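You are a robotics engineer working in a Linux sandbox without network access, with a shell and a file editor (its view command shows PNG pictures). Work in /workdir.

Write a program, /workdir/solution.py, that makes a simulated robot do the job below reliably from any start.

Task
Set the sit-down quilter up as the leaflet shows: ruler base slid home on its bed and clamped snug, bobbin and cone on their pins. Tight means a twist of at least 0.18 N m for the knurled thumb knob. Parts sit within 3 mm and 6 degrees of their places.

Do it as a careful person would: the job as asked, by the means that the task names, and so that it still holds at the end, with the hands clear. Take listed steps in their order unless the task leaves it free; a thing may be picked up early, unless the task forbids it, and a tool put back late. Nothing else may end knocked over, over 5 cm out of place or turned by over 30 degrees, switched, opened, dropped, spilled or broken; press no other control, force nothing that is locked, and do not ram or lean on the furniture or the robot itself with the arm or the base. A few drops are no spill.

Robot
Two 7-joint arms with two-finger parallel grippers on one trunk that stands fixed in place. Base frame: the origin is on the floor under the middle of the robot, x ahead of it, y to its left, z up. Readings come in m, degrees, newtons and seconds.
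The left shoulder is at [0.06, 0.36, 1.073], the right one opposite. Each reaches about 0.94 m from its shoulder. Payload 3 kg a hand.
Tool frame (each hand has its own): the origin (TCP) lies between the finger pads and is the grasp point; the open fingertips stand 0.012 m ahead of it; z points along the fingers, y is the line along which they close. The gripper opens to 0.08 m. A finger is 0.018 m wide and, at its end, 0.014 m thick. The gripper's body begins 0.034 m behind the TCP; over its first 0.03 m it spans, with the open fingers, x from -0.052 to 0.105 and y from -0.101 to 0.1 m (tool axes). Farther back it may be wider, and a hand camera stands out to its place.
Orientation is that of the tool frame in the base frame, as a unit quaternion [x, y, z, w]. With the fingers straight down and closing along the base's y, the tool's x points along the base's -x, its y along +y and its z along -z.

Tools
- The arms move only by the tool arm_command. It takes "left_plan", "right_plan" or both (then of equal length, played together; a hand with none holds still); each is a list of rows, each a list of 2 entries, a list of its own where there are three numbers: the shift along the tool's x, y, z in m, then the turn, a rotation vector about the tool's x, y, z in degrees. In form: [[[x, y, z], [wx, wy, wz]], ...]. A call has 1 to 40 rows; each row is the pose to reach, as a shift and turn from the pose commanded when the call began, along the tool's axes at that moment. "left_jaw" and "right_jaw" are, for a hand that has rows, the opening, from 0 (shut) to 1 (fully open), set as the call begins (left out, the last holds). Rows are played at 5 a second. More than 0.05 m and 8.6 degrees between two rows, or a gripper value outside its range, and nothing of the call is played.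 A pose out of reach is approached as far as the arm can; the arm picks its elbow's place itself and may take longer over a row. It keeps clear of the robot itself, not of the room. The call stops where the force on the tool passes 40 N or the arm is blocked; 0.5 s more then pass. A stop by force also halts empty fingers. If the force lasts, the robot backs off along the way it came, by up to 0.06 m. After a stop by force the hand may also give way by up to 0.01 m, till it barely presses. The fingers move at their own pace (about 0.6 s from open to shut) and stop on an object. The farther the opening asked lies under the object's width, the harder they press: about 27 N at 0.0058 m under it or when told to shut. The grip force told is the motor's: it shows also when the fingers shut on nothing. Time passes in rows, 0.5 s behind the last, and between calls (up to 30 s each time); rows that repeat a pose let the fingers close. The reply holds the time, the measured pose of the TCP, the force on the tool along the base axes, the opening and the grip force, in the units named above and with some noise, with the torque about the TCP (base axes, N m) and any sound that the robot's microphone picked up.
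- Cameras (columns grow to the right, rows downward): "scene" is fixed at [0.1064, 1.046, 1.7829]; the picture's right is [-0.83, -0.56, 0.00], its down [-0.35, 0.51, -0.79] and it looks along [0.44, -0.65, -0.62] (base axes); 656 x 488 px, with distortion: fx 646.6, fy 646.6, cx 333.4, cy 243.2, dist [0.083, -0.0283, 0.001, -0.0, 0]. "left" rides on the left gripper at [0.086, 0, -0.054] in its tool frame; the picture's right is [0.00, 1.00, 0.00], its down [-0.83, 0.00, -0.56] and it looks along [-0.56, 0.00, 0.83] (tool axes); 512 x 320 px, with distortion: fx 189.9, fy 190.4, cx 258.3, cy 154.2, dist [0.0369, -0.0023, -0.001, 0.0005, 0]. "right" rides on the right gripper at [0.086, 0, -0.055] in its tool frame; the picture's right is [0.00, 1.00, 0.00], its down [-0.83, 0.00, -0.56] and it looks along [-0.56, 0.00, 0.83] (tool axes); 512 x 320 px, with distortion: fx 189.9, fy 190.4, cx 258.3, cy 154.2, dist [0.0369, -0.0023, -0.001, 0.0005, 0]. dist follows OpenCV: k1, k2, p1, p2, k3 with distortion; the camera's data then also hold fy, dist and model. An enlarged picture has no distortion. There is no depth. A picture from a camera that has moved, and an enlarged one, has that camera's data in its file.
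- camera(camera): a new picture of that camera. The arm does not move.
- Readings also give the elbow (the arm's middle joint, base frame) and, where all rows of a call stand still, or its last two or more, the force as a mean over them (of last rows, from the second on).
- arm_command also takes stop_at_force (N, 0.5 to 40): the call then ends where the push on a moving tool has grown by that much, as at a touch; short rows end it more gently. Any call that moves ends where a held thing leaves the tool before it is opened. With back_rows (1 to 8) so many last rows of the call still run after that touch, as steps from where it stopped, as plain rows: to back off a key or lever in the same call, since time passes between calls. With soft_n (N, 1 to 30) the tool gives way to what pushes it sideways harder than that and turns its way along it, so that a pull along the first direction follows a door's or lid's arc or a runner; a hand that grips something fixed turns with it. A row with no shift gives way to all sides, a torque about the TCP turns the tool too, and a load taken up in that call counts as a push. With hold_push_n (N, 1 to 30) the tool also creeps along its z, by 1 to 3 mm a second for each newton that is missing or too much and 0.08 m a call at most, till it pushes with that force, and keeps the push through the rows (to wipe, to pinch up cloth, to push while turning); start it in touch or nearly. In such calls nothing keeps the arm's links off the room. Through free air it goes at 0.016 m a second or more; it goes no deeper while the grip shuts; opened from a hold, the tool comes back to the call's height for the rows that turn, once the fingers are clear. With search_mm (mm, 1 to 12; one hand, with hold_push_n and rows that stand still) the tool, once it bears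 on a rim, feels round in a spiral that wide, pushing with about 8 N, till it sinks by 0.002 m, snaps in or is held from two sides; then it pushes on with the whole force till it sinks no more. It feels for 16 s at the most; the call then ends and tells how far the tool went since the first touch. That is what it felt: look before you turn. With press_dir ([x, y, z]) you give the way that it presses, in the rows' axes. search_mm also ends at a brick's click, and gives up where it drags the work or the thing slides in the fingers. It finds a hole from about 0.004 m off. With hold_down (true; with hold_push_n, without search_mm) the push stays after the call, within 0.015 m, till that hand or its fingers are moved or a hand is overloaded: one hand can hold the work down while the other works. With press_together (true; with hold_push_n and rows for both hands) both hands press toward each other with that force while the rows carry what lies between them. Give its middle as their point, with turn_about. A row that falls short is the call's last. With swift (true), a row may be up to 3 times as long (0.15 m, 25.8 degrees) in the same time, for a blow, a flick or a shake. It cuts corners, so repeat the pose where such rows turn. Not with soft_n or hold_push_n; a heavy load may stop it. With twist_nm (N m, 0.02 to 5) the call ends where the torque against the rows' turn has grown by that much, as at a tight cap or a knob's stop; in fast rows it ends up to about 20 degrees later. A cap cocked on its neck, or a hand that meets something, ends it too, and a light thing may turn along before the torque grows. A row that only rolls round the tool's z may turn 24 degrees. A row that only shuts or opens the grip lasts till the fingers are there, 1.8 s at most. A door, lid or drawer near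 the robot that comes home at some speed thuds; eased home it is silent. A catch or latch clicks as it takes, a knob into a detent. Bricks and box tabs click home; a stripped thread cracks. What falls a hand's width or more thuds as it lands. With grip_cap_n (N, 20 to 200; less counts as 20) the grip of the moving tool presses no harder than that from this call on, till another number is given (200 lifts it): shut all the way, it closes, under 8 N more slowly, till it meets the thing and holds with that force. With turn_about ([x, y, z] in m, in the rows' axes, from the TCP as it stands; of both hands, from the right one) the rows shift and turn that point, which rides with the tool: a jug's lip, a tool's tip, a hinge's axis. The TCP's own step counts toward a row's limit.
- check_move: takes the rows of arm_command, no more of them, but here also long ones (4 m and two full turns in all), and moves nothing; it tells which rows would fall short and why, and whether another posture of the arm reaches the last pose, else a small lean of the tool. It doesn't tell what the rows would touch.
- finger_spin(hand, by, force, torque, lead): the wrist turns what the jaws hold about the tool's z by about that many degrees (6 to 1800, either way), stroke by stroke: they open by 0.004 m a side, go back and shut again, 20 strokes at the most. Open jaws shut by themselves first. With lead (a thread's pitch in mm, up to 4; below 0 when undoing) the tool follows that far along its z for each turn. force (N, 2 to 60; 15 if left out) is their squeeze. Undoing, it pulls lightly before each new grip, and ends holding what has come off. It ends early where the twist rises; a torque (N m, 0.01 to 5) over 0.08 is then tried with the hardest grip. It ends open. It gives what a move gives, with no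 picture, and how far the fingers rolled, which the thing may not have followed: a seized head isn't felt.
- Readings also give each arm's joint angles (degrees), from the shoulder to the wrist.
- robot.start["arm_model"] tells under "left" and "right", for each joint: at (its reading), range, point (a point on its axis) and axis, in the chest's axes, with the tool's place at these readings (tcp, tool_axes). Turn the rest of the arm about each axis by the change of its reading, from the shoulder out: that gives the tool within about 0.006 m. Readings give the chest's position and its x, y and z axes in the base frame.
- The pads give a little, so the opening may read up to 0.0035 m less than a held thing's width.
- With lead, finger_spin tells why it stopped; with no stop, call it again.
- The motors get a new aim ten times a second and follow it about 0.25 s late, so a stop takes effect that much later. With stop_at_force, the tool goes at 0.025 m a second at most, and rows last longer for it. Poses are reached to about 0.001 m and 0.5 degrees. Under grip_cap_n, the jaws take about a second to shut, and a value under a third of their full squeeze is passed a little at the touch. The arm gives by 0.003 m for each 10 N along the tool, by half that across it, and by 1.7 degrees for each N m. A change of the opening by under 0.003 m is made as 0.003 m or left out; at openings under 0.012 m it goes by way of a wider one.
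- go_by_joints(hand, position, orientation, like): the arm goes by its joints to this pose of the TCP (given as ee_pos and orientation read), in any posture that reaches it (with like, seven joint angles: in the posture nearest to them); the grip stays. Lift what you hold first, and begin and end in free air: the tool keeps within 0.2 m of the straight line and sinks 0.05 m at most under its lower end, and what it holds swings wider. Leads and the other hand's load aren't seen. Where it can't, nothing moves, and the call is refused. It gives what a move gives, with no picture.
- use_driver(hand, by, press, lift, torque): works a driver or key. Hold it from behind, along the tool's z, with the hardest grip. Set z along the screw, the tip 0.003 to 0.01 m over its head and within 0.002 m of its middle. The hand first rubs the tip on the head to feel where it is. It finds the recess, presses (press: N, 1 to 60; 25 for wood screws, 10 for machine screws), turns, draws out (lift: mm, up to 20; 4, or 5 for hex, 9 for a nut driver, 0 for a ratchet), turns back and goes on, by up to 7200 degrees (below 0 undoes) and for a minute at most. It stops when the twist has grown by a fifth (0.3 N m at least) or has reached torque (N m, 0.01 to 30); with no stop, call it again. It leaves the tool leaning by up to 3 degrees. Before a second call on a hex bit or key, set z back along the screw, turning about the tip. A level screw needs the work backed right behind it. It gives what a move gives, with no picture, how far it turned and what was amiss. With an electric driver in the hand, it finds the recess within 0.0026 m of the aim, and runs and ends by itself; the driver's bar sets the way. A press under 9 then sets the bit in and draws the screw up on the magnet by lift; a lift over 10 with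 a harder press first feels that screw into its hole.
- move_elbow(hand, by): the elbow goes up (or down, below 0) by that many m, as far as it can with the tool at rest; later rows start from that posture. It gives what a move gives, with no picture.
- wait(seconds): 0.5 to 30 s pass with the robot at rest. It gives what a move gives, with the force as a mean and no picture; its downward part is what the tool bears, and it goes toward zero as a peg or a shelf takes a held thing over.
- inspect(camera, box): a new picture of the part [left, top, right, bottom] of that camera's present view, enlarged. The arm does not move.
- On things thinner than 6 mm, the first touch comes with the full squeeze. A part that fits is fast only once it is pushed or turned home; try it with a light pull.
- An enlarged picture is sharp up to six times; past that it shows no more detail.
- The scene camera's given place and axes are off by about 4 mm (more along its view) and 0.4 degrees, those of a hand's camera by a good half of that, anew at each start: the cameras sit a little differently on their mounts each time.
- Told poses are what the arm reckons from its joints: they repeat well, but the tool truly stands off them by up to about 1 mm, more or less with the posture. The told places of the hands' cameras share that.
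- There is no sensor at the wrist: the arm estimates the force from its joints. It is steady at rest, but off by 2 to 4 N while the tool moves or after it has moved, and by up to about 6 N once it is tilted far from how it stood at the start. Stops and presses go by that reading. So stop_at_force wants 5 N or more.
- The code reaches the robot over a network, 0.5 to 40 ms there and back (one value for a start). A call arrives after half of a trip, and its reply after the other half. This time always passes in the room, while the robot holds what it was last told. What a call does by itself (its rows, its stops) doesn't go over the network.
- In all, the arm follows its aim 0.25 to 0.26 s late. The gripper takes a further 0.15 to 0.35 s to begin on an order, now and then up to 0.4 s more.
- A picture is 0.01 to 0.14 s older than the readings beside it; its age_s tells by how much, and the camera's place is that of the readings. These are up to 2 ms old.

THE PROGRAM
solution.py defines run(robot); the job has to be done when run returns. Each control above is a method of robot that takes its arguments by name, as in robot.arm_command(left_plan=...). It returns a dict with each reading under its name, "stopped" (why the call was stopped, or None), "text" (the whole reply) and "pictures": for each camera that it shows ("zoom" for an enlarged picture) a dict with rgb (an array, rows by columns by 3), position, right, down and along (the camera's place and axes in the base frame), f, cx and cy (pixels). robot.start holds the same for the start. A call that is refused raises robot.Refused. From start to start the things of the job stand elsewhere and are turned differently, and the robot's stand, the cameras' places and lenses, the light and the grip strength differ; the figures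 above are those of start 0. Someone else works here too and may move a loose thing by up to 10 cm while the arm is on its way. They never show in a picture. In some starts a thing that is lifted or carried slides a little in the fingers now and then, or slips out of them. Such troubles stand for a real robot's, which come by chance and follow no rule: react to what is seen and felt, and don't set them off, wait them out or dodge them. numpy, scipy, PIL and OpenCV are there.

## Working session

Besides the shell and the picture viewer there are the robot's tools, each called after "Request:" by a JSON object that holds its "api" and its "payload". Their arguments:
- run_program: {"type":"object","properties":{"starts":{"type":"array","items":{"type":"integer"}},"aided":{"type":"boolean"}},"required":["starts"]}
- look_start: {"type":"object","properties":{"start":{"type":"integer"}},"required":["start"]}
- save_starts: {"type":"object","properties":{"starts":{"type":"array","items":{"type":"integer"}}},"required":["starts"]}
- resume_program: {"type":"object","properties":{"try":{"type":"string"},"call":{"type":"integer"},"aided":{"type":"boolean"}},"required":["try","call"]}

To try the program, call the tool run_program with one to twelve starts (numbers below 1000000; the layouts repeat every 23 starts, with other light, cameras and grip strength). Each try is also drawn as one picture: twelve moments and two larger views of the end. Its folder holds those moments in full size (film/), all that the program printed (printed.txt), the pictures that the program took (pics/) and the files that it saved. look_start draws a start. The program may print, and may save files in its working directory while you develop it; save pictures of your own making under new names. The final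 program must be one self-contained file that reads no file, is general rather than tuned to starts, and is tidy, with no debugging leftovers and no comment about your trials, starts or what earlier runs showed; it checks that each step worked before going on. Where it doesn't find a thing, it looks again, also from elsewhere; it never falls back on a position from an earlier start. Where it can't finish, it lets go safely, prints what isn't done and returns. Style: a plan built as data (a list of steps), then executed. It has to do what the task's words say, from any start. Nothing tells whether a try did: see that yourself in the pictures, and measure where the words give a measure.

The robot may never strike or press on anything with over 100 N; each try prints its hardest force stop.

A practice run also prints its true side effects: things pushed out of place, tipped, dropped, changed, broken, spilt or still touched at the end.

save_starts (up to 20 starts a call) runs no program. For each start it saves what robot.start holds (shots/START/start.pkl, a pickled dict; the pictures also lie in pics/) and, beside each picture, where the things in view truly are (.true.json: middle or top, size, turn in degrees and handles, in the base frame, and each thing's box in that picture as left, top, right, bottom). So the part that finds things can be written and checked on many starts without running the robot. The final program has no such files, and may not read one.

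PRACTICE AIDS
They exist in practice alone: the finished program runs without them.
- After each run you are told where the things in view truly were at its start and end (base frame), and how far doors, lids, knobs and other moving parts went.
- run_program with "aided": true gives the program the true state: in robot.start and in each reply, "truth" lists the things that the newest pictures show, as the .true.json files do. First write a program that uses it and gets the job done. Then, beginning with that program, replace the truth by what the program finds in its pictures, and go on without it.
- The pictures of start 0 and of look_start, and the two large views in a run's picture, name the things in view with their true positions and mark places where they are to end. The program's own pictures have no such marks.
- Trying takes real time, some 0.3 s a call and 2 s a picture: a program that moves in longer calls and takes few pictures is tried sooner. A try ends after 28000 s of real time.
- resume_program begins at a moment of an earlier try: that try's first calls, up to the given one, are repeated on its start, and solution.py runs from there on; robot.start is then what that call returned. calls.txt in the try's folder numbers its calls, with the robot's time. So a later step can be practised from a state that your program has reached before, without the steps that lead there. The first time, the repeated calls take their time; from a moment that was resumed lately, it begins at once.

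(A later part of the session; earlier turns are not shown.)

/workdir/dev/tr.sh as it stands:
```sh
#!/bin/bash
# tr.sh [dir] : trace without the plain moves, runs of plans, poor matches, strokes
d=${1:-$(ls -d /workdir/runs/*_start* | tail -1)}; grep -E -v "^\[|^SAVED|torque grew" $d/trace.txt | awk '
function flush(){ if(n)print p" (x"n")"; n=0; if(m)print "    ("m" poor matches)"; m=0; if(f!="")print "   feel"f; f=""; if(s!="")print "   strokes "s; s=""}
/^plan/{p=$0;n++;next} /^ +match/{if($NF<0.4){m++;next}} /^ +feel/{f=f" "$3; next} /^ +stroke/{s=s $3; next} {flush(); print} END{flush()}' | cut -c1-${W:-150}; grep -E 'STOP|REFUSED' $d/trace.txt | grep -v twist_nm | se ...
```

```bash
cd /workdir/runs; for s in 5 10 11; do echo == $s; grep -v "match\|feel\|GRID" 053_start$s/trace.txt | cut -c1-200 | head -90; done
```

```text
== 5
STEP find the machine and its parts
SAVED step0 at call 0
[1] arm l8 t2 [0.62,0.2793,1.1401] F[-0.83,-1.15,-2.05] M[-0.01,-0.08,-0.08] g0.08/0.0 q[6,1,2,107,0,72,8] {'left_jaw': 1.0} 
[4] arm r9 t5 [0.6199,-0.2201,1.1397] F[-1.15,2.63,-0.99] M[-0.24,-0.12,0.0] g0.08/0.1 q[17,3,-3,105,0,72,14] {'right_jaw': 1.0} 
  leaflet 0.83 [0.1144 0.1241] 3
STEP clear the way
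SAVED step1 at call 12
plan cone right 0.85 6 [[0.13, 0.22, -0.97], [0.13, 0.22, -0.97]]
plan knob left 0.47 1 [[0.68, -0.0, -0.73], [0.68, -0.0, -0.73]]
plan knob left 1.06 1 [[0.56, -0.39, -0.73], [0.68, -0.0, -0.73]]
plan knob left 0.5 1 [[0.56, 0.39, -0.73], [0.68, -0.0, -0.73]]
plan knob left 0.92 1 [[0.23, -0.64, -0.73], [0.68, -0.0, -0.73]]
plan knob left 0.62 1 [[0.24, 0.64, -0.73], [0.68, -0.0, -0.73]]
plan knob left 1.7 1 [[0.81, 0.47, -0.34], [-0.12, 0.32, -0.94]]
park knob [-0.19 -0.1   0.01] 1.7
plan knob left 1.7 1 [[0.81, 0.47, -0.34], [-0.12, 0.32, -0.94]]
[13] go_ r0 t34 [0.4495,-0.52,1.1398] F[0.6,3.5,1.5] M[-0.41,0.19,0.03] g0.08/0.0 q[-2,-26,-18,134,-8,71,-16]  
[14] arm r3 t35 [0.4496,-0.52,1.1402] F[-0.01,3.51,0.15] M[-0.43,0.08,0.04] g0.08/0.1 q[-2,-26,-18,134,-8,72,-16] {'right_jaw': 1.0} 
[15] arm l6 t38 [0.6202,0.2798,1.1399] F[-1.4,-0.41,-2.91] M[-0.01,-0.14,-0.1] g0.0301/0.1 q[6,1,2,107,0,72,8] {'left_jaw': 0.375} 
[16] go_ l0 t40 [0.5601,0.2796,1.1599] F[-0.3,-0.9,-0.6] M[-0.06,-0.11,0.09] g0.0301/0.0 q[6,-10,2,117,0,73,9]  
[17] go_ l0 t41 [0.4995,0.3484,0.9676] F[-0.3,-2.5,-0.6] M[0.3,-0.15,-0.04] g0.0301/0.1 q[-3,9,18,125,-33,85,-2]  
[18] go_ l0 t43 [0.4639,0.3797,0.8657] F[-1.8,-3.1,-1.9] M[0.23,-0.1,0.18] g0.0301/0.1 q[-12,28,33,134,-67,95,-14]  
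[19] go_ l0 t44 [0.4645,0.3119,0.7994] F[-2.5,-1.1,0.0] M[-0.19,-0.13,0.27] g0.0301/0.0 q[-25,48,53,142,-102,108,-24]  
[20] go_ l0 t46 [0.4693,0.1747,0.8295] F[-4.7,0.8,1.8] M[-0.53,-0.05,-0.04] g0.0301/0.1 q[-33,64,68,150,-133,116,-33]  
[21] go_ l0 t47 [0.5293,0.174,0.8091] F[-3.5,-0.9,0.9] M[-0.6,-0.04,0.14] g0.0301/0.1 q[-30,62,62,141,-136,108,-35]  
[22] arm l3 t48 [0.5292,0.1741,0.8093] F[-3.56,-0.78,0.7] M[-0.56,-0.03,0.08] g0.0301/0.0 q[-30,62,62,141,-136,108,-35] {'left_jaw': 0.375} 
  close knob 0.79 0.89 [ 0.0003 -0.      0.0009]
[24] arm l4 t49 [0.5605,0.1927,0.7977] F[-1.76,-0.94,1.72] M[-0.6,-0.07,0.11] g0.0301/0.1 q[-31,62,60,138,-139,103,-37]  
  close knob 0.82 0.92 [-0.0003 -0.0002  0.0006]
[26] arm l6 t52 [0.5862,0.2066,0.7877] F[-3.72,-1.19,1.31] M[-0.47,-0.14,0.17] g0.0301/0.1 q[-32,62,57,135,-142,100,-38] {'stop_at_force': 12} 
[28] arm l3 t53 [0.5861,0.2066,0.7876] F[-3.57,-1.02,1.24] M[-0.47,-0.13,0.18] g0.0301/0.0 q[-32,62,57,135,-142,100,-38] {'stop_at_force': 12} 
[29] arm l6 t55 [0.5862,0.2069,0.7872] F[-3.99,-1.45,1.37] M[-0.43,-0.18,0.2] g0.0144/42.9 q[-32,62,57,135,-142,100,-38] {'left_jaw': 0.0} 
[30] arm l5 t56 [0.5864,0.2072,0.8026] F[-3.29,-1.28,1.09] M[-0.4,-0.04,0.08] g0.0144/42.7 q[-33,60,59,136,-140,99,-39]  
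  hold knob 0.50 [ 0.1 -0.   0.1] [ 0. -0.  0.] 0.81 [ 1.7 -0.   1.4] [-0.   4.3 -0. ]
[32] go_ l0 t58 [0.5864,0.2066,0.8119] F[-3.3,-1.6,0.5] M[-0.46,-0.14,0.11] g0.0144/43.0 q[-34,60,61,136,-140,100,-40]  
[33] go_ l0 t59 [0.587,0.2052,0.8112] F[-4.0,-1.3,0.3] M[-0.29,-0.29,0.21] g0.0144/42.9 q[-48,64,66,140,-147,84,-53]  
[34] go_ l0 t60 [0.5877,0.2037,0.8113] F[-1.1,-0.1,0.6] M[-0.4,-0.03,0.1] g0.0144/42.9 q[-52,59,66,138,-143,63,-62]  
[35] go_ l0 t61 [0.5887,0.2025,0.8117] F[-1.3,-0.6,-0.8] M[-0.33,-0.15,0.05] g0.0144/42.8 q[-56,60,66,134,-134,48,-80]  
[36] go_ l0 t62 [0.5897,0.2003,0.8117] F[-0.8,-0.6,-1.1] M[-0.2,0.01,0.1] g0.0144/43.1 q[-60,66,68,132,-119,44,-106]  
[37] go_ l0 t64 [0.5901,0.1983,0.8118] F[-2.3,-0.2,-3.5] M[-0.27,-0.23,-0.02] g0.0144/43.3 q[-55,59,65,128,-97,38,-130]  
[38] go_ l0 t65 [0.5912,0.1967,0.8112] F[-1.0,-0.2,-1.9] M[-0.12,-0.13,-0.03] g0.0144/43.1 q[-51,56,64,125,-77,43,-153]  
[39] go_ l0 t66 [0.592,0.1948,0.8121] F[-2.9,-0.6,-2.9] M[-0.07,-0.29,-0.14] g0.0144/42.6 q[-47,59,66,119,-70,57,-168]  
[40] go_ l0 t67 [0.5933,0.1936,0.8113] F[-3.5,-1.1,-3.5] M[0.12,-0.14,-0.23] g0.0144/43.1 q[-40,57,64,114,-65,66,-180]  
[41] go_ l0 t68 [0.5941,0.1914,0.8113] F[-1.1,-1.6,-3.3] M[0.15,0.04,-0.12] g0.0144/42.8 q[-31,54,60,109,-64,74,-190]  
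[42] go_ l0 t69 [0.5939,0.1911,0.7788] F[-2.6,-2.3,-1.4] M[0.16,-0.29,0.03] g0.0144/42.8 q[-28,56,55,108,-65,71,-190]  
[43] arm l3 t70 [0.5938,0.1915,0.7788] F[-2.36,-2.13,-1.56] M[0.17,-0.27,0.05] g0.0144/43.0 q[-28,56,55,108,-65,71,-190]  
  hold knob 0.63 [ 0.1 -0.   0.1] [ 0. -0. -0.] 0.76 [ 0.1 -0.  -0.5] [-0. -1. -0.]
[45] arm l3 t71 [0.5937,0.1922,0.7717] F[-2.15,-0.45,-1.54] M[-0.03,-0.05,0.05] g0.0144/43.0 q[-24,57,53,106,-64,75,-189]  
[46] arm l7 t73 [0.594,0.1925,0.7636] F[-0.75,-0.73,-1.59] M[0.11,-0.2,0.06] g0.0144/43.2 q[-24,57,52,105,-65,74,-189] {'stop_at_force': 8} 
[47] arm l6 t75 [0.594,0.1925,0.7636] F[-0.75,-0.74,-1.08] M[0.12,-0.2,0.05] g0.0262/0.1 q[-24,57,52,105,-65,74,-189] {'left_jaw': 0.33} 
[48] arm l6 t77 [0.599,0.1769,0.7997] F[-3.15,-1.78,-1.0] M[0.22,-0.21,-0.07] g0.0262/0.1 q[-23,55,55,104,-62,77,-190]  
plan bobbin left 0.42 6 [[0.0, -0.0, -1.0], [0.0, -0.0, -1.0]]
plan clamp jaw left 1.51 6 [[0.17, -0.0, -0.98], [0.98, -0.0, -0.17]]
plan clamp jaw left 2.52 2 [[-0.0, -0.0, -1.0], [0.0, -0.0, -1.0]]
park clamp jaw [-0.16  0.01  0.02] 2.52
plan clamp jaw right 1.09 4 [[-0.34, 0.0, -0.94], [0.94, -0.0, -0.34]]
plan clamp jaw right 1.11 4 [[-0.26, 0.22, -0.94], [0.94, -0.0, -0.34]]
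plan clamp jaw right 1.23 4 [[-0.13, -0.11, -0.98], [0.98, -0.0, -0.17]]
plan clamp jaw left 1.93 10 [[0.17, -0.0, -0.98], [0.98, -0.0, -0.17]]
plan clamp jaw left 1.98 6 [[-0.0, -0.0, -1.0], [0.0, -0.0, -1.0]]
park clamp jaw [-0.16 -0.49  0.  ] 1.98
plan clamp jaw left 1.98 6 [[-0.0, -0.0, -1.0], [0.0, -0.0, -1.0]]
[49] go_ l0 t108 [0.5993,0.1768,0.8793] F[-0.7,0.0,-0.8] M[-0.05,-0.15,-0.07] g0.0262/0.1 q[-27,47,60,105,-55,82,-194]  
[50] go_ l0 t109 [0.5675,0.1873,0.8471] F[-0.7,0.0,-1.5] M[0.03,0.11,-0.05] g0.0262/0.0 q[-20,39,47,110,-44,73,-158]  
[51] go_ l0 t111 [0.5528,0.2117,0.8368] F[-1.6,-0.1,-2.9] M[0.04,-0.13,0.02] g0.0262/0.0 q[-13,32,35,116,-33,65,-121]  
[52] go_ l0 t112 [0.554,0.2424,0.847] F[0.5,-1.7,-1.5] M[0.23,-0.05,-0.12] g0.0262/0.1 q[-6,24,22,121,-21,56,-86]  
[53] go_ l0 t114 [0.5666,0.2765,0.876] F[-1.7,-2.1,-2.9] M[0.21,-0.28,-0.27] g0.0262/0.1 q[0,16,10,127,-11,47,-50]  
[54] go_ l0 t116 [0.5819,0.316,0.9192] F[-0.4,-2.7,-1.4] M[0.05,-0.08,-0.14] g0.0262/0.0 q[6,9,-1,132,0,39,-13]  
[55] go_ l0 t117 [0.642,0.3156,0.8395] F[-1.5,-0.8,-0.8] M[0.06,-0.11,-0.06] g0.0262/0.0 q[5,26,-1,120,0,34,-14]  
[56] arm l3 t118 [0.6418,0.3156,0.8392] F[-1.44,-0.67,-0.63] M[0.04,-0.1,-0.07] g0.0634/0.0 q[5,26,-1,120,0,34,-14] {'left_jaw': 0.787} 
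  close clamp jaw 1.0 1.0 [ 0.0009 -0.0003 -0.0009]
[58] arm l4 t120 [0.6431,0.3155,0.8] F[-1.06,-1.8,-1.52] M[0.12,-0.07,-0.02] g0.0634/0.1 q[5,31,-1,119,0,30,-14]  
  close clamp jaw 1.0 1.0 [ 0.     -0.     -0.0001]
[60] arm l6 t122 [0.6431,0.3154,0.7682] F[-2.73,-2.08,-0.73] M[0.07,-0.38,0.02] g0.0634/0.0 q[6,36,-2,118,2,27,-15] {'stop_at_force': 12} 
[61] arm l6 t124 [0.6431,0.3154,0.7682] F[-2.78,-2.08,-0.69] M[0.06,-0.37,0.03] g0.0515/43.0 q[6,36,-2,118,2,27,-15] {'left_jaw': 0.0} 
[62] arm l5 t126 [0.643,0.3155,0.7842] F[-0.64,-1.71,-2.78] M[0.2,-0.06,-0.13] g0.0515/43.0 q[6,34,-2,118,2,28,-14]  
  hold clamp jaw 0.98 [-0.   0.1  0. ] [0. 0. 0.] 0.98 [-0.   0.1  0.1] [0.1 0.1 0.1]
[64] go_ l0 t127 [0.6433,0.3154,0.8231] F[-1.6,-0.2,-2.0] M[-0.09,-0.27,-0.03] g0.0515/43.5 q[6,28,-2,119,2,32,-14]  
[65] go_ l0 t128 [0.6319,0.2704,0.8221] F[-0.2,-1.6,-2.3] M[0.21,0.08,0.0] g0.0515/42.4 q[10,28,-1,121,1,32,-8]  
[66] go_ l0 t129 [0.6213,0.2243,0.8225] F[1.0,0.2,-1.2] M[-0.18,0.11,-0.08] g0.0515/43.5 q[12,28,1,121,-1,31,0]  
[67] go_ l0 t130 [0.6106,0.178,0.824] F[-4.1,-1.7,-2.2] M[0.02,-0.36,-0.12] g0.0266/0.1 q[15,28,3,120,-3,32,7]  STOP stopped (left hand): the held thing left the tool; the commanded pose is now the me
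       ['stopped (left hand): the held thing left the tool; the commanded pose is now the measured one']
TROUBLE the left arm was stopped on its way (stopped (left hand): the held thing left the tool; the commanded pose is now the measured one)
plan cone right 0.85 6 [[0.13, 0.22, -0.97], [0.13, 0.22, -0.97]]
plan knob left 0.92 1 [[0.23, -0.64, -0.73], [0.68, -0.0, -0.73]]
plan bobbin left 0.42 6 [[0.0, -0.0, -1.0], [0.0, -0.0, -1.0]]
[68] arm l5 t149 [0.6044,0.1552,0.9062] F[-1.06,-1.92,0.46] M[0.13,-0.07,-0.01] g0.08/0.2 q[28,16,-7,129,-14,25,36] {'left_jaw': 1.0} 
[77] go_ l0 t152 [0.6116,0.2573,0.9607] F[-1.8,-2.3,-0.7] M[0.25,-0.27,0.0] g0.08/0.0 q[26,11,-14,122,-6,48,19]  
[78] go_ l0 t154 [0.5803,0.3293,1.0273] F[-0.8,-1.0,-2.8] M[0.16,-0.13,-0.17] g0.08/0.1 q[19,6,-16,116,2,71,2]  
[79] arm l3 t155 [0.5804,0.3291,1.0271] F[-0.68,-0.98,-2.57] M[0.16,-0.14,-0.17] g0.08/0.2 q[19,6,-16,116,2,71,2] {'left_jaw': 1.0} 
== 10
STEP find the machine and its parts
SAVED step0 at call 0
[1] arm l8 t2 [0.6196,0.2802,1.1397] F[0.2,-0.73,-0.28] M[-0.15,-0.04,0.01] g0.08/0.2 q[4,1,4,107,0,72,8] {'left_jaw': 1.0} 
[4] arm r5 t4 [0.6196,-0.2199,1.14] F[0.23,0.63,0.77] M[-0.02,-0.02,0.01] g0.08/0.0 q[12,3,2,105,0,72,14] {'right_jaw': 1.0} 
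  leaflet 0.74 [0.128  0.0952] 13
[13] go_ r0 t16 [0.4493,-0.5207,1.1407] F[-0.3,-1.3,-0.4] M[0.13,0.01,-0.04] g0.08/0.0 q[-2,-26,-18,134,-8,72,-15]  
[14] arm r3 t17 [0.4497,-0.5197,1.1401] F[0.54,-0.27,-0.37] M[-0.03,0.02,-0.02] g0.08/0.1 q[-2,-26,-18,134,-8,72,-15] {'right_jaw': 1.0} 
[15] arm l8 t19 [0.5834,0.1798,1.0278] F[-0.17,-0.66,-0.43] M[0.16,-0.08,0.12] g0.08/0.1 q[9,10,9,110,3,72,17] {'left_jaw': 1.0} 
[23] go_ l0 t22 [0.4499,0.5206,1.1402] F[1.7,-1.8,-1.7] M[0.15,0.24,-0.08] g0.08/0.1 q[-2,-26,-17,134,-8,71,-16]  
[24] arm l3 t23 [0.4503,0.5203,1.1401] F[1.67,-2.01,-1.75] M[0.18,0.23,-0.08] g0.08/0.0 q[-2,-26,-17,134,-8,71,-16] {'left_jaw': 1.0} 
[25] go_ r0 t26 [0.5855,-0.2607,1.0327] F[0.4,0.1,-0.5] M[0.04,-0.14,0.0] g0.08/0.1 q[12,5,-2,117,2,67,10]  
[26] arm r3 t28 [0.5855,-0.2608,1.0328] F[0.41,0.15,-0.44] M[0.03,-0.14,0.0] g0.08/0.1 q[12,5,-2,117,2,67,10] {'right_jaw': 1.0} 
STEP clear the way
SAVED step1 at call 29
plan cone right 0.47 6 [[0.0, 0.0, -1.0], [0.0, 0.0, -1.0]]
plan cone right 0.97 1 [[0.25, 0.07, -0.97], [0.25, 0.07, -0.97]]
park cone [-0.1  -0.49  0.  ] 0.97
plan cone right 0.97 1 [[0.25, 0.07, -0.97], [0.25, 0.07, -0.97]]
[30] arm r6 t37 [0.5855,-0.2608,1.0328] F[0.37,0.11,-0.45] M[0.04,-0.15,0.0] g0.0327/0.0 q[12,5,-2,117,2,67,10] {'right_jaw': 0.408} 
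[31] go_ r0 t38 [0.6077,-0.1949,1.1793] F[0.9,-0.4,-0.5] M[0.12,-0.08,-0.09] g0.0327/0.0 q[-16,-7,30,113,13,60,4]  
[32] go_ r0 t40 [0.6093,-0.1099,1.2406] F[1.4,-1.0,0.6] M[0.24,0.02,-0.16] g0.0327/0.0 q[-44,-18,61,111,22,52,-1]  
[33] go_ r0 t42 [0.6422,-0.0366,1.1399] F[1.9,1.8,1.1] M[0.04,0.26,-0.21] g0.0327/0.0 q[-77,-31,96,107,35,46,-8]  
[34] go_ r0 t43 [0.6708,-0.0444,0.9105] F[2.0,0.5,0.5] M[-0.08,0.19,-0.09] g0.0327/0.2 q[-105,-45,127,104,49,40,-16]  
[35] arm r3 t44 [0.6706,-0.0442,0.9105] F[1.89,0.64,0.28] M[-0.09,0.19,-0.09] g0.0327/0.0 q[-105,-45,127,104,49,40,-16] {'right_jaw': 0.408} 
  close cone 0.87 0.88 [-0.0002 -0.0004 -0.0007]
[37] arm r4 t46 [0.6798,-0.0421,0.8718] F[1.06,0.3,-0.43] M[-0.03,0.1,-0.14] g0.0327/0.1 q[-108,-49,130,101,52,38,-18]  
  close cone 0.87 0.89 [ 0.0001 -0.0001 -0.0002]
[39] arm r6 t48 [0.6882,-0.0397,0.8412] F[0.27,0.55,0.13] M[0.11,-0.12,-0.06] g0.0327/0.1 q[-111,-53,133,98,54,36,-19] {'stop_at_force': 12} 
[40] arm r6 t50 [0.6875,-0.0401,0.8412] F[0.71,-0.66,-0.19] M[0.18,-0.03,-0.12] g0.0198/23.2 q[-111,-53,133,98,54,37,-18] {'right_jaw': 0.0} 
[41] arm r5 t52 [0.6884,-0.04,0.8572] F[-0.37,0.71,0.15] M[0.04,-0.12,-0.24] g0.0198/22.9 q[-110,-52,132,99,53,38,-18]  
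  hold cone 0.89 [ 0.1  0.3 -0. ] [-0.2  0.   0. ] 0.90 [ 0.3  0.3 -0.6] [-0.2 -0.3  0.1]
[43] go_ r0 t53 [0.6877,-0.0397,0.8898] F[0.1,0.8,0.0] M[0.0,0.02,-0.22] g0.0198/22.8 q[-106,-51,126,99,55,43,-18]  
[44] go_ r0 t54 [0.6761,-0.0873,0.8902] F[1.4,1.0,-1.7] M[0.03,0.16,-0.12] g0.0198/22.8 q[-106,-46,126,107,54,39,-23]  
[45] go_ r0 t55 [0.6749,-0.1356,0.8904] F[0.4,0.6,0.2] M[0.03,0.09,-0.19] g0.0198/22.9 q[-109,-42,127,111,54,36,-28]  
[46] go_ r0 t56 [0.675,-0.1849,0.8906] F[1.4,0.7,-0.1] M[0.03,0.08,-0.2] g0.0198/23.1 q[-114,-39,128,115,53,34,-33]  
[47] go_ r0 t56 [0.6746,-0.2339,0.8902] F[0.3,1.1,-0.8] M[-0.06,-0.03,-0.12] g0.0198/23.2 q[-118,-36,129,118,54,33,-39]  
[48] go_ r0 t57 [0.6759,-0.2816,0.8903] F[0.1,1.9,-0.9] M[-0.03,-0.07,-0.2] g0.0198/23.0 q[-123,-35,129,119,54,32,-44]  
[49] go_ r0 t58 [0.6788,-0.3311,0.8908] F[1.0,-0.1,-0.9] M[0.06,0.01,-0.12] g0.0198/23.2 q[-128,-34,130,119,54,33,-49]  
[50] go_ r0 t59 [0.6783,-0.3314,0.858] F[0.9,0.7,-0.1] M[0.07,0.03,-0.1] g0.0198/23.4 q[-133,-36,136,118,57,30,-52]  
[51] arm r3 t60 [0.6786,-0.3312,0.8574] F[1.52,0.76,0.12] M[0.05,0.05,-0.08] g0.0198/23.0 q[-133,-36,136,118,57,30,-52]  
  hold cone 0.89 [ 0.1 -0.1  0. ] [ 0.   0.1 -0. ] 0.90 [ 0.  -0.1  0.7] [0. 0. 0.]
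[53] arm r3 t62 [0.6778,-0.3308,0.8489] F[1.8,-0.53,-1.07] M[0.24,0.07,-0.04] g0.0198/23.3 q[-133,-37,137,118,58,29,-52]  
[54] arm r7 t63 [0.678,-0.3319,0.8411] F[2.03,0.22,0.58] M[0.13,0.18,-0.06] g0.0198/22.7 q[-134,-38,138,118,59,29,-53] {'stop_at_force': 8} 
[55] arm r6 t65 [0.678,-0.3319,0.8411] F[2.08,0.23,1.18] M[0.14,0.17,-0.06] g0.0317/0.0 q[-134,-38,138,118,59,29,-53] {'right_jaw': 0.398} 
[56] arm r6 t67 [0.6677,-0.3337,0.8797] F[0.8,0.97,0.31] M[-0.02,-0.14,-0.28] g0.0317/0.1 q[-129,-33,132,121,54,31,-50]  
plan knob left 0.55 1 [[0.68, -0.0, -0.73], [0.68, -0.0, -0.73]]
plan knob left 0.67 1 [[0.56, -0.4, -0.73], [0.68, -0.0, -0.73]]
plan knob left 0.68 1 [[0.56, 0.39, -0.73], [0.68, -0.0, -0.73]]
plan knob left 0.79 1 [[0.23, -0.64, -0.73], [0.68, -0.0, -0.73]]
plan knob left 0.8 1 [[0.24, 0.64, -0.73], [0.68, -0.0, -0.73]]
plan knob left 1.55 1 [[0.91, 0.24, -0.34], [-0.28, -0.19, -0.94]]
park knob [-0.22 -0.14  0.  ] 1.55
plan knob left 1.55 1 [[0.91, 0.24, -0.34], [-0.28, -0.19, -0.94]]
[57] go_ r0 t77 [0.5787,-0.4937,0.9668] F[0.1,0.6,0.3] M[0.1,-0.07,-0.18] g0.0317/0.1 q[-113,-41,94,126,46,58,-53]  
[58] go_ r0 t79 [0.4502,-0.5199,1.14] F[0.7,1.0,0.0] M[0.03,-0.03,-0.21] g0.0317/0.1 q[-94,-50,54,131,38,85,-56]  
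[59] arm r3 t81 [0.4501,-0.5202,1.1399] F[0.62,0.39,-0.09] M[0.09,-0.02,-0.19] g0.08/0.2 q[-94,-50,54,131,38,85,-56] {'right_jaw': 1.0} 
[60] arm l6 t83 [0.45,0.5202,1.1401] F[0.95,-0.29,-1.46] M[-0.07,0.2,0.04] g0.0304/0.0 q[-2,-26,-17,134,-8,71,-16] {'left_jaw': 0.375} 
[61] go_ l0 t85 [0.4879,0.5158,1.0426] F[-0.6,1.4,0.8] M[-0.27,-0.17,0.05] g0.0304/0.1 q[-5,-5,0,132,-41,76,-23]  
[62] go_ l0 t87 [0.5574,0.4561,0.9464] F[-0.6,1.7,0.8] M[-0.26,-0.27,0.15] g0.0304/0.1 q[-9,15,18,130,-74,80,-30]  
[63] go_ l0 t88 [0.6104,0.2975,0.8448] F[-0.3,-1.0,-0.1] M[-0.07,-0.07,0.21] g0.0304/0.1 q[-15,36,39,128,-107,84,-37]  
[64] go_ l0 t90 [0.6071,0.0795,0.8299] F[2.3,0.5,-1.0] M[-0.05,0.12,0.06] g0.0304/0.2 q[-20,57,58,127,-140,89,-45]  
[65] go_ l0 t91 [0.6073,0.08,0.8098] F[0.8,-0.5,1.4] M[-0.01,0.21,0.21] g0.0304/0.1 q[-15,56,53,125,-139,86,-41]  
[66] arm l3 t92 [0.607,0.0798,0.8096] F[1.68,-0.68,1.62] M[0.06,0.29,0.24] g0.0304/0.0 q[-15,56,53,125,-139,86,-41] {'left_jaw': 0.375} 
  close knob 0.88 0.91 [-0.0009 -0.0012  0.0003]
[68] arm l4 t93 [0.641,0.0877,0.7969] F[1.86,-1.36,1.3] M[-0.08,0.33,0.26] g0.0304/0.1 q[-14,58,50,120,-142,82,-42]  
  close knob 0.7 0.93 [ 0.0004  0.     -0.0003]
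[70] arm l6 t96 [0.6699,0.0962,0.7861] F[0.39,-1.96,0.34] M[-0.19,-0.03,0.53] g0.0304/0.1 q[-14,60,48,115,-144,80,-43] {'stop_at_force': 12} 
[72] arm l3 t97 [0.6699,0.0963,0.7861] F[0.25,-1.93,0.28] M[-0.18,-0.03,0.55] g0.0304/0.1 q[-14,60,48,115,-144,80,-43] {'stop_at_force': 12} 
[73] arm l3 t98 [0.6707,0.0951,0.7853] F[1.0,-0.95,0.96] M[-0.18,0.2,0.15] g0.0304/0.2 q[-14,60,48,114,-144,80,-43]  
[74] arm l3 t99 [0.6702,0.0952,0.7853] F[1.19,-0.25,0.35] M[-0.14,0.19,0.13] g0.0304/0.0 q[-14,60,48,114,-144,80,-43]  
[75] arm l6 t101 [0.6702,0.0952,0.7853] F[1.33,-0.25,0.4] M[-0.14,0.21,0.14] g0.0147/23.5 q[-14,60,48,114,-144,80,-43] {'left_jaw': 0.0} 
[76] arm l5 t103 [0.67,0.0958,0.8014] F[2.63,-0.64,0.38] M[-0.07,0.2,-0.04] g0.0147/23.7 q[-15,58,49,116,-142,79,-44]  
  hold knob 0.44 [ 0.1 -0.   0.1] [0. 0. 0.] 0.74 [1.6 0.1 1.5] [0.  4.5 0. ]
[78] go_ l0 t104 [0.67,0.0953,0.8041] F[2.3,-0.6,0.0] M[0.01,0.29,0.17] g0.0147/22.4 q[-14,57,48,116,-142,78,-43]  
[79] go_ l0 t105 [0.6565,0.0867,0.8034] F[1.6,-0.5,-0.7] M[-0.09,0.27,0.39] g0.0147/23.3 q[-18,58,54,115,-130,72,-50]  
[80] go_ l0 t106 [0.643,0.0765,0.8032] F[3.3,0.8,-1.2] M[0.09,0.36,-0.09] g0.0147/22.6 q[-22,61,60,113,-118,69,-59]  
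[81] go_ l0 t107 [0.6298,0.0676,0.8039] F[1.3,-0.4,-2.7] M[0.11,-0.03,0.21] g0.0147/23.2 q[-27,68,67,111,-108,71,-67]  
[82] go_ l0 t108 [0.6163,0.0579,0.8042] F[1.4,-1.3,-1.0] M[0.12,0.22,0.07] g0.0147/23.3 q[-31,78,75,109,-102,77,-73]  
[83] go_ l0 t109 [0.6024,0.0481,0.803] F[1.0,0.6,-3.1] M[-0.16,0.38,0.11] g0.0147/23.2 q[-26,65,65,106,-77,62,-78]  
[84] go_ l0 t110 [0.5891,0.0392,0.8036] F[1.8,-0.8,0.2] M[0.01,0.28,-0.21] g0.0147/22.9 q[-27,69,67,104,-65,63,-83]  
[85] go_ l0 t111 [0.576,0.0294,0.8037] F[1.5,-1.1,-1.6] M[0.06,0.37,-0.04] g0.0147/22.9 q[-28,72,68,101,-53,63,-89]  
[86] go_ l0 t112 [0.5762,0.03,0.7703] F[0.5,-1.1,1.0] M[0.03,-0.17,0.03] g0.0147/22.9 q[-27,75,65,100,-56,61,-89]  
[87] arm l3 t113 [0.5761,0.03,0.7704] F[0.41,-0.88,0.47] M[0.05,-0.09,0.05] g0.0147/22.7 q[-27,75,65,100,-56,61,-89]  
  hold knob 0.79 [0. 0. 0.] [-0. -0. -0.] 0.68 [-0.3 -0.  -1.7] [-0.  -4.1 -0. ]
[89] arm l3 t114 [0.5744,0.0288,0.7631] F[1.51,-0.8,-0.15] M[-0.09,0.12,-0.09] g0.0147/23.1 q[-27,78,66,98,-53,63,-92]  
[90] arm l7 t116 [0.5747,0.0289,0.7558] F[-0.09,-0.53,-0.35] M[-0.18,0.1,0.03] g0.0147/22.8 q[-27,78,65,98,-53,62,-92] {'stop_at_force': 8} 
[91] arm l6 t118 [0.5747,0.029,0.7558] F[-0.11,-0.53,0.07] M[-0.18,0.11,0.03] g0.0267/0.1 q[-27,78,65,98,-53,62,-92] {'left_jaw': 0.334} 
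[92] arm l6 t120 [0.5885,0.0384,0.792] F[1.28,-1.8,-1.15] M[-0.02,0.2,-0.18] g0.0267/0.1 q[-28,76,67,97,-50,65,-93]  
drag bobbin right 0.52 [-0.   -0.04 -0.  ] [[0.99, -0.1, 0.0], [0.08, 0.74, -0.67]]
[93] go_ l0 t127 [0.5889,0.0389,0.8723] F[0.9,-1.1,-0.9] M[0.04,0.14,-0.1] g0.0267/0.0 q[-31,69,73,99,-45,70,-92]  
== 11
STEP find the machine and its parts
SAVED step0 at call 0
[1] arm l6 t2 [0.6204,0.2799,1.1402] F[0.75,-0.48,-0.52] M[0.13,-0.03,-0.08] g0.08/0.0 q[8,1,0,107,0,72,8] {'left_jaw': 1.0} 
[4] arm r7 t4 [0.6207,-0.2197,1.1399] F[-1.55,0.64,0.82] M[-0.17,-0.14,-0.03] g0.08/0.1 q[6,3,9,105,-1,72,14] {'right_jaw': 1.0} 
  leaflet 0.76 [0.1553 0.1878] -5
STEP clear the way
SAVED step1 at call 12
plan cone right 0.7 6 [[0.0, -0.0, -1.0], [0.0, 0.0, -1.0]]
plan knob right 1.31 1 [[0.68, -0.0, -0.73], [0.68, -0.0, -0.73]]
plan knob right 1.24 1 [[0.56, -0.39, -0.73], [0.68, -0.0, -0.73]]
plan knob right 1.24 1 [[0.56, 0.39, -0.73], [0.68, -0.0, -0.73]]
plan knob right 0.64 1 [[0.68, -0.0, -0.73], [0.68, -0.0, -0.73]]
plan knob right 0.76 1 [[0.56, -0.39, -0.73], [0.68, -0.0, -0.73]]
plan knob right 0.77 1 [[0.56, 0.39, -0.73], [0.68, -0.0, -0.73]]
plan knob right 0.88 1 [[0.23, -0.64, -0.73], [0.68, -0.0, -0.73]]
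plan knob right 1.41 2 [[0.2, 0.54, -0.82], [0.57, -0.0, -0.82]]
plan knob right 2.26 1 [[0.94, 0.0, -0.34], [-0.34, 0.0, -0.94]]
park knob [-0.22 -0.16  0.  ] 2.26
plan knob right 1.04 2 [[0.68, -0.0, -0.73], [0.68, -0.0, -0.73]]
plan knob right 1.53 2 [[0.56, -0.39, -0.73], [0.68, -0.0, -0.73]]
plan knob right 1.09 2 [[0.56, 0.39, -0.73], [0.68, -0.0, -0.73]]
plan knob right 1.63 3 [[0.19, -0.54, -0.82], [0.57, -0.0, -0.82]]
plan knob right 3.22 2 [[0.91, -0.24, -0.34], [-0.28, 0.2, -0.94]]
park knob [-0.16 -0.49  0.  ] 3.22
plan knob left 0.63 1 [[0.68, -0.0, -0.73], [0.68, -0.0, -0.73]]
plan knob left 0.75 1 [[0.56, -0.39, -0.73], [0.68, -0.0, -0.73]]
plan knob left 0.75 1 [[0.56, 0.39, -0.73], [0.68, -0.0, -0.73]]
plan knob left 1.19 1 [[0.23, -0.64, -0.73], [0.68, -0.0, -0.73]]
plan knob left 0.87 1 [[0.24, 0.64, -0.73], [0.68, -0.0, -0.73]]
plan knob right 1.59 1 [[0.91, -0.24, -0.34], [-0.28, 0.2, -0.94]]
park knob [-0.22 -0.1   0.  ] 1.59
plan knob right 1.59 1 [[0.91, -0.24, -0.34], [-0.28, 0.2, -0.94]]
[13] go_ l0 t36 [0.4497,0.5203,1.14] F[0.5,0.0,-0.2] M[0.07,0.02,0.1] g0.08/0.0 q[-2,-26,-18,134,-8,71,-16]  
[14] arm l3 t38 [0.4501,0.52,1.1399] F[0.22,-0.09,-0.32] M[0.07,0.02,0.07] g0.08/0.0 q[-2,-26,-18,134,-8,71,-16] {'left_jaw': 1.0} 
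[15] arm r6 t40 [0.6202,-0.2202,1.14] F[-1.71,0.96,0.06] M[-0.18,0.0,-0.15] g0.03/0.1 q[6,3,9,105,-1,72,14] {'right_jaw': 0.375} 
[16] go_ r0 t42 [0.6025,-0.2397,0.9944] F[-0.9,0.0,0.0] M[0.09,0.18,-0.03] g0.03/0.0 q[2,16,22,109,-34,77,-2]  
[17] go_ r0 t44 [0.6035,-0.2241,0.9041] F[-1.3,-0.7,-0.1] M[0.04,-0.07,0.07] g0.03/0.0 q[-3,30,35,114,-67,82,-19]  
[18] go_ r0 t45 [0.6102,-0.1403,0.8593] F[-1.3,1.4,0.6] M[-0.05,-0.07,-0.31] g0.03/0.0 q[-11,45,52,118,-102,88,-35]  
[19] go_ r0 t47 [0.6014,-0.0132,0.8893] F[-2.8,2.6,-0.4] M[-0.32,-0.33,-0.46] g0.03/0.0 q[-14,54,63,122,-132,90,-49]  
[20] go_ r0 t48 [0.6014,-0.0137,0.8102] F[-2.5,2.0,-0.7] M[-0.31,-0.26,-0.38] g0.03/0.2 q[-8,62,55,118,-137,91,-44]  
[21] arm r3 t49 [0.6016,-0.0134,0.8099] F[-2.37,2.17,-0.68] M[-0.32,-0.23,-0.39] g0.03/0.1 q[-8,62,55,118,-137,91,-44] {'right_jaw': 0.375} 
  close knob 0.67 0.89 [0.0012 0.0031 0.0009]
[23] arm r4 t50 [0.6377,-0.0195,0.7977] F[-2.0,2.3,0.08] M[-0.3,-0.2,-0.55] g0.03/0.0 q[-7,64,52,112,-140,87,-46]  
  close knob 0.62 0.9 [-0.0001 -0.0001  0.0004]
[25] arm r6 t53 [0.6657,-0.0276,0.7873] F[-2.77,3.23,-1.19] M[-0.44,-0.37,-0.48] g0.03/0.0 q[-7,65,50,108,-141,84,-47] {'stop_at_force': 12} 
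[27] arm r3 t54 [0.6657,-0.0276,0.7874] F[-2.86,3.17,-1.19] M[-0.44,-0.38,-0.48] g0.03/0.1 q[-7,65,50,108,-141,84,-47] {'stop_at_force': 12} 
[28] arm r6 t56 [0.6657,-0.0276,0.7874] F[-2.85,3.09,-1.11] M[-0.45,-0.39,-0.49] g0.0144/29.9 q[-7,65,50,108,-141,84,-47] {'right_jaw': 0.0} 
[29] arm r5 t57 [0.6664,-0.0279,0.8032] F[-2.53,1.47,-1.9] M[-0.36,-0.38,-0.51] g0.0144/29.8 q[-8,64,52,109,-141,84,-48]  
  hold knob 0.51 [-0.   0.1 -0. ] [-0. -0. -0.] 0.51 [ 0.9 -0.   1.1] [-0.   3.8 -0. ]
[31] go_ r0 t58 [0.6663,-0.0279,0.8031] F[-2.3,1.5,-1.9] M[-0.36,-0.38,-0.5] g0.0144/29.5 q[-8,64,52,109,-141,84,-48]  
[32] go_ r0 t60 [0.6529,-0.024,0.803] F[-2.5,0.7,0.0] M[-0.27,-0.19,-0.45] g0.0144/30.3 q[-14,67,60,109,-132,80,-55]  
[33] go_ r0 t60 [0.6396,-0.0205,0.8035] F[-2.5,0.3,-1.8] M[-0.06,-0.26,-0.3] g0.0144/29.6 q[-17,69,64,107,-119,77,-61]  
[34] go_ r0 t62 [0.627,-0.0168,0.8036] F[-2.3,1.4,-1.2] M[-0.15,-0.29,-0.23] g0.0144/30.3 q[-23,78,73,106,-114,81,-68]  
[35] go_ r0 t62 [0.6134,-0.013,0.8039] F[-0.8,0.8,-2.0] M[-0.1,0.04,-0.15] g0.0144/30.3 q[-25,84,78,104,-105,82,-72]  
[36] go_ r0 t64 [0.601,-0.0099,0.8037] F[-1.7,0.4,-2.0] M[-0.06,-0.12,-0.15] g0.0144/30.2 q[-24,79,75,101,-87,74,-75]  
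[37] go_ r0 t65 [0.5877,-0.0057,0.8037] F[-1.9,-0.2,-1.0] M[0.08,-0.23,-0.01] g0.0144/29.9 q[-23,72,68,99,-67,65,-81]  
[38] go_ r0 t66 [0.5754,-0.0024,0.8037] F[-1.1,0.5,-1.9] M[0.01,0.04,0.1] g0.0144/30.4 q[-25,75,69,98,-56,64,-86]  
[39] go_ r0 t66 [0.5751,-0.0018,0.7703] F[-0.7,1.4,-1.3] M[-0.11,-0.01,0.17] g0.0144/29.7 q[-24,77,66,97,-57,62,-86]  
[40] arm r3 t68 [0.575,-0.0022,0.7708] F[-1.17,1.77,-1.62] M[-0.2,0.07,0.21] g0.0144/30.6 q[-24,77,66,97,-57,62,-86]  
  hold knob 0.64 [-0.   0.1 -0. ] [ 0. -0.  0.] 0.73 [0.7 0.2 0.8] [0.  2.6 0.1]
[42] arm r3 t69 [0.575,-0.0024,0.7628] F[-0.87,0.94,-1.85] M[-0.21,0.03,0.1] g0.0144/30.1 q[-23,78,65,97,-57,61,-87]  
[43] arm r7 t71 [0.5754,-0.0023,0.7568] F[-2.61,0.58,3.72] M[-0.08,0.02,0.07] g0.0144/30.2 q[-23,78,65,96,-57,61,-87] {'stop_at_force': 8} 
[44] arm r6 t73 [0.5755,-0.0023,0.7569] F[-1.69,1.42,-0.78] M[-0.11,-0.02,0.12] g0.0265/0.1 q[-23,78,65,96,-57,61,-87] {'right_jaw': 0.33} 
[45] arm r6 t75 [0.5856,-0.0104,0.7929] F[-0.32,0.45,-1.44] M[-0.12,0.11,0.01] g0.0265/0.0 q[-24,75,67,97,-55,64,-88]  
plan bobbin right 0.58 6 [[0.0, 0.0, -1.0], [0.0, 0.0, -1.0]]
plan bobbin left 2.43 6 [[0.35, -0.61, -0.71], [0.18, -0.68, -0.71]]
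park bobbin [-0.22 -0.    0.  ] 2.43
plan bobbin right 0.5 6 [[0.0, 0.0, -1.0], [0.0, 0.0, -1.0]]
plan bobbin right 0.49 6 [[0.0, 0.0, -1.0], [0.0, 0.0, -1.0]]
plan bobbin right 0.56 6 [[0.0, 0.0, -1.0], [0.0, 0.0, -1.0]]
plan bobbin right 0.54 6 [[0.0, 0.0, -1.0], [0.0, 0.0, -1.0]]
plan bobbin right 0.42 6 [[0.0, 0.0, -1.0], [0.0, 0.0, -1.0]]
plan bobbin left 2.54 6 [[0.35, -0.61, -0.71], [0.71, -0.0, -0.71]]
park bobbin [-0.22 -0.18  0.  ] 2.54
plan bobbin right 1.22 6 [[0.0, 0.0, -1.0], [0.0, 0.0, -1.0]]
plan bobbin right 0.52 6 [[0.0, 0.0, -1.0], [0.0, 0.0, -1.0]]
plan bobbin left 3.15 2 [[0.35, -0.61, -0.71], [0.18, -0.68, -0.71]]
park bobbin [-0.2  -0.06  0.  ] 3.15
plan bobbin left 2.43 6 [[0.35, -0.61, -0.71], [0.18, -0.68, -0.71]]
[46] go_ r0 t106 [0.5267,-0.0109,0.812] F[0.3,0.9,-1.0] M[-0.15,0.27,0.05] g0.0265/0.1 q[-29,69,68,110,-54,59,-82]  
[47] go_ r0 t108 [0.5546,-0.2288,0.8452] F[-0.8,0.8,-1.0] M[-0.09,0.1,0.05] g0.0265/0.0 q[-34,37,52,118,-32,63,-66]  
[48] go_ r0 t110 [0.5319,-0.4216,0.9727] F[-1.0,1.5,-1.1] M[-0.09,0.16,0.11] g0.0265/0.0 q[-40,6,36,126,-12,68,-48]  
[49] go_ r0 t112 [0.4496,-0.5197,1.1404] F[-1.2,-0.1,0.3] M[-0.07,0.05,-0.1] g0.0265/0.2 q[-47,-27,21,134,10,72,-31]  
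[50] arm r3 t113 [0.4499,-0.52,1.1401] F[-1.14,-0.57,-0.02] M[0.05,-0.01,-0.05] g0.0796/0.1 q[-47,-27,21,134,10,72,-31] {'right_jaw': 1.0} 
[51] arm l6 t116 [0.4498,0.52,1.1401] F[-0.11,-0.07,0.19] M[0.07,-0.02,0.03] g0.0363/0.1 q[-2,-26,-18,134,-8,71,-16] {'left_jaw': 0.45} 
[52] go_ l0 t118 [0.6491,0.4246,1.0672] F[-0.6,0.2,-0.7] M[0.03,-0.07,0.09] g0.0363/0.0 q[2,5,-9,114,2,56,21]  
[53] go_ l0 t119 [0.7813,0.2808,0.9247] F[-0.6,-0.2,0.1] M[-0.13,0.03,0.09] g0.0363/0.0 q[-11,36,17,94,11,40,59]  
[54] go_ l0 t121 [0.8512,0.1962,0.8059] F[-0.9,0.3,0.1] M[-0.07,-0.08,0.05] g0.0363/0.1 q[-17,67,37,76,18,23,98]  
[55] arm l3 t122 [0.8512,0.1966,0.8056] F[-0.62,0.36,-0.3] M[-0.12,-0.04,0.03] g0.0363/0.2 q[-18,67,37,76,18,23,97] {'left_jaw': 0.45} 
  close bobbin 0.75 1.0 [-0.0004 -0.0013  0.0006]
```

```bash
cd /workdir/dev; for s in 5 10 11; do echo == $s; W=130 ./tr.sh ../runs/053_start$s | grep -v "^GRID\|^  close\|^  hold\|^park\|^plan" | tail -42; done
```

```text
== 5
    match clamp jaw [0.623 0.329 0.751] 0.74 0.73
    match clamp jaw [0.623 0.329 0.751] 0.748 0.82
    match clamp jaw [0.623 0.329 0.751] 0.756 0.98
    (1 poor matches)
    match ruler base [0.696 0.609 0.752] 0.74 0.82
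    match cone [ 0.818 -0.148  0.794] 0.74 0.87
    (2 poor matches)
    match washer [0.607 0.257 0.749] 0.74 0.6
    match washer [0.607 0.257 0.749] 0.748 0.62
    match washer [0.607 0.257 0.749] 0.756 0.67
    (3 poor matches)
    match knob [0.586 0.209 0.768] 0.74 0.72
    match knob [0.586 0.209 0.768] 0.748 0.71
    (2 poor matches)
    match bobbin [0.591 0.117 0.752] 0.74 0.93
    match bobbin [0.591 0.117 0.752] 0.74 0.95
STEP clear the way
       ['stopped (left hand): the held thing left the tool; the commanded pose is now the measured one']
TROUBLE the left arm was stopped on its way (stopped (left hand): the held thing left the tool; the commanded pose is now the meas
    (6 poor matches)
    match clamp jaw [0.619 0.157 0.751] 0.74 0.48
    (11 poor matches)
    match clamp jaw [0.615 0.157 0.751] 0.74 0.56
    (2 poor matches)
drag clamp jaw left 1.0 [ 0.04 -0.    0.  ] [[0.69, -0.72, 0.0], [0.46, 0.45, -0.77]]
       ["stopped in row 5 (left hand): the force on the tool changed by as much as was asked; the commanded pose now lies on the r
       ["stopped in row 5 (left hand): the force on the tool changed by as much as was asked; the commanded pose now lies on the r
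    match clamp jaw [0.661 0.156 0.746] 0.74 0.79
    (2 poor matches)
       ["stopped in row 5 (right hand): the force on the tool changed by as much as was asked; the commanded pose now lies on the 
STEP put the ruler base on the bed
    match ruler base [0.539 0.588 0.746] 0.74 0.74
       ['stopped (left hand): the held thing left the tool; the commanded pose is now the measured one']
TROUBLE the left arm was stopped on its way (stopped (left hand): the held thing left the tool; the commanded pose is now the meas
    (44 poor matches)
TROUBLE the ruler base is not to be seen
Stopped: the ruler base is not to be seen. Not done: put the ruler base on the bed; slide the ruler base home; put the washer on t
[67] go_ l0 t130 [0.6106,0.178,0.824] F[-4.1,-1.7,-2.2]  (left hand): the held thing left the tool; the commanded pose is now the measured one
[92] arm l6 t186 [0.6181,0.1541,0.7743] F[-2.4,-0.3,1.1]  in row 5 (left hand): the force on the tool changed by as much as was asked; the commanded pose now lies on the 
[93] arm l20 t187 [0.6183,0.1543,0.7741] F[-3.4,0.0,1.2]  in row 5 (left hand): the force on the tool changed by as much as was asked; the commanded pose now lies on the 
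[130] arm r7 t262 [0.5977,-0.181,0.7564] F[-0.7,2.2,0.0]  in row 5 (right hand): the force on the tool changed by as much as was asked; the commanded pose now lies on the
[186] go_ l0 t350 [0.7007,0.5479,0.9624] F[-0.6,0.3,-1.5]  (left hand): the held thing left the tool; the commanded pose is now the measured one
== 10
STEP find the machine and its parts
  leaflet 0.74 [0.128  0.0952] 13
    match parts board [0.659 0.211 0.767] 0.74 0.92
    match parts board [0.659 0.211 0.767] 0.74 0.96
    match clamp jaw [0.663 0.227 0.751] 0.74 0.81
    match clamp jaw [0.663 0.227 0.751] 0.748 0.99
    match clamp jaw [0.663 0.227 0.751] 0.756 0.92
    match clamp jaw [0.663 0.227 0.751] 0.74 0.76
    match clamp jaw [0.663 0.227 0.751] 0.748 0.97
    match clamp jaw [0.663 0.227 0.751] 0.756 0.96
    (1 poor matches)
    match ruler base [0.7   0.459 0.752] 0.74 0.82
    match cone [ 0.681 -0.025  0.794] 0.74 0.91
    match cone [ 0.681 -0.025  0.794] 0.74 0.77
    (1 poor matches)
    match washer [0.67  0.151 0.748] 0.74 0.66
    match washer [0.67  0.151 0.748] 0.748 0.7
    match washer [0.67  0.151 0.748] 0.756 0.73
    match washer [0.67  0.151 0.748] 0.74 0.64
    match washer [0.67  0.151 0.748] 0.748 0.63
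    match washer [0.67  0.151 0.748] 0.756 0.61
    match knob [0.67  0.096 0.768] 0.74 0.58
    match knob [0.67  0.096 0.768] 0.748 0.57
    match knob [0.67  0.096 0.768] 0.74 0.64
    match knob [0.67  0.096 0.768] 0.748 0.69
    (27 poor matches)
    match bobbin [ 0.855 -0.219  0.751] 0.74 0.62
STEP clear the way
drag bobbin right 0.52 [-0.   -0.04 -0.  ] [[0.99, -0.1, 0.0], [0.08, 0.74, -0.67]]
    (2 poor matches)
    match bobbin [ 0.863 -0.275  0.751] 0.74 0.73
    (1 poor matches)
STEP put the ruler base on the bed
    match ruler base [0.542 0.439 0.746] 0.74 0.66
       ['stopped (left hand): the held thing left the tool; the commanded pose is now the measured one']
TROUBLE the left arm was stopped on its way (stopped (left hand): the held thing left the tool; the commanded pose is now the meas
    match ruler base [0.702 0.428 0.746] 0.74 0.81
       ['stopped (left hand): the held thing left the tool; the commanded pose is now the measured one']
TROUBLE the left arm was stopped on its way (stopped (left hand): the held thing left the tool; the commanded pose is now the meas
Stopped: the left arm was stopped on its way (stopped (left hand): the held thing left the tool; the commanded pose is now the mea
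[175] go_ l0 t282 [0.7012,0.3991,0.959] F[0.6,-0.8,-2.4]  (left hand): the held thing left the tool; the commanded pose is now the measured one
[194] go_ l0 t306 [0.5875,0.4066,0.8326] F[2.0,-1.3,-1.0]  (left hand): the held thing left the tool; the commanded pose is now the measured one
== 11
    match cone [ 0.727 -0.361  0.794] 0.74 0.8
    (1 poor matches)
    match washer [0.665 0.02  0.748] 0.74 0.7
    match washer [0.665 0.02  0.748] 0.748 0.77
    match washer [0.665 0.02  0.748] 0.756 0.81
    match washer [0.665 0.02  0.748] 0.74 0.62
    match washer [0.665 0.02  0.748] 0.748 0.67
    match washer [0.665 0.02  0.748] 0.756 0.71
    match knob [ 0.667 -0.03   0.768] 0.74 0.71
    match knob [ 0.667 -0.03   0.768] 0.748 0.7
    match knob [ 0.667 -0.03   0.768] 0.74 0.55
    match knob [ 0.667 -0.03   0.768] 0.748 0.59
    match bobbin [0.873 0.151 0.751] 0.74 0.89
STEP clear the way
       ['stopped (left hand): the held thing left the tool; the commanded pose is now the measured one']
TROUBLE the left arm was stopped on its way (stopped (left hand): the held thing left the tool; the commanded pose is now the meas
    match bobbin [0.843 0.142 0.745] 0.74 0.99
    (1 poor matches)
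STEP put the ruler base on the bed
       ['stopped (left hand): the held thing left the tool; the commanded pose is now the measured one']
TROUBLE the left arm was stopped on its way (stopped (left hand): the held thing left the tool; the commanded pose is now the meas
    match ruler base [0.725 0.373 0.746] 0.74 0.82
    match ruler base [0.54  0.387 0.746] 0.74 0.73
  needle 0.98 [-1.5403  1.7274 -0.    ]
  plate 0.94 [-2.8419 -2.9524 -0.26  ] [-0.0401  0.1543  1.0608] [ -1.3133 150.3599 142.5863]
  fingertip [-0.0449 -0.0224  0.0029] 0.01
STEP slide the ruler base home
       ["stopped in row 9 (left hand): the force on the tool changed by as much as was asked; the commanded pose now lies on the r
  needle 0.82 [-0.6665  0.0558  0.    ]
  plate 0.94 [-0.2591 -0.6876 -0.    ] [ 0.     -0.      0.0355] [  0.4074 -35.3434 140.    ]
STEP put the washer on the stud
  sight 2 0.81 [0.9 0.9 0.1] [0.   0.   0.09]
       ['stopped in row 4 (left hand): the held thing left the tool; the commanded pose is now the measured one']
TROUBLE the left hand did not get through (stopped in row 4 (left hand): the held thing left the tool; the commanded pose is now t
    (2 poor matches)
    match washer [0.719 0.053 0.748] 0.74 0.78
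TROUBLE no hand can bring the washer to its place
Stopped: no hand can bring the washer to its place. Not done: put the washer on the stud; put the knob on the stud.
[66] go_ l0 t134 [0.8415,0.1469,0.826] F[-1.9,1.2,0.0]  (left hand): the held thing left the tool; the commanded pose is now the measured one
[155] go_ l0 t332 [0.7053,0.3885,0.8325] F[-0.5,0.1,5.2]  (left hand): the held thing left the tool; the commanded pose is now the measured one
[244] arm l10 t459 [0.7795,0.1729,0.8854] F[1.0,0.7,-0.2]  in row 9 (left hand): the force on the tool changed by as much as was asked; the commanded pose now lies on the
[404] arm l4 t705 [0.6783,0.0211,0.8127] F[1.91,-0.69,-0.1]  in row 4 (left hand): the held thing left the tool; the commanded pose is now the measured one
```

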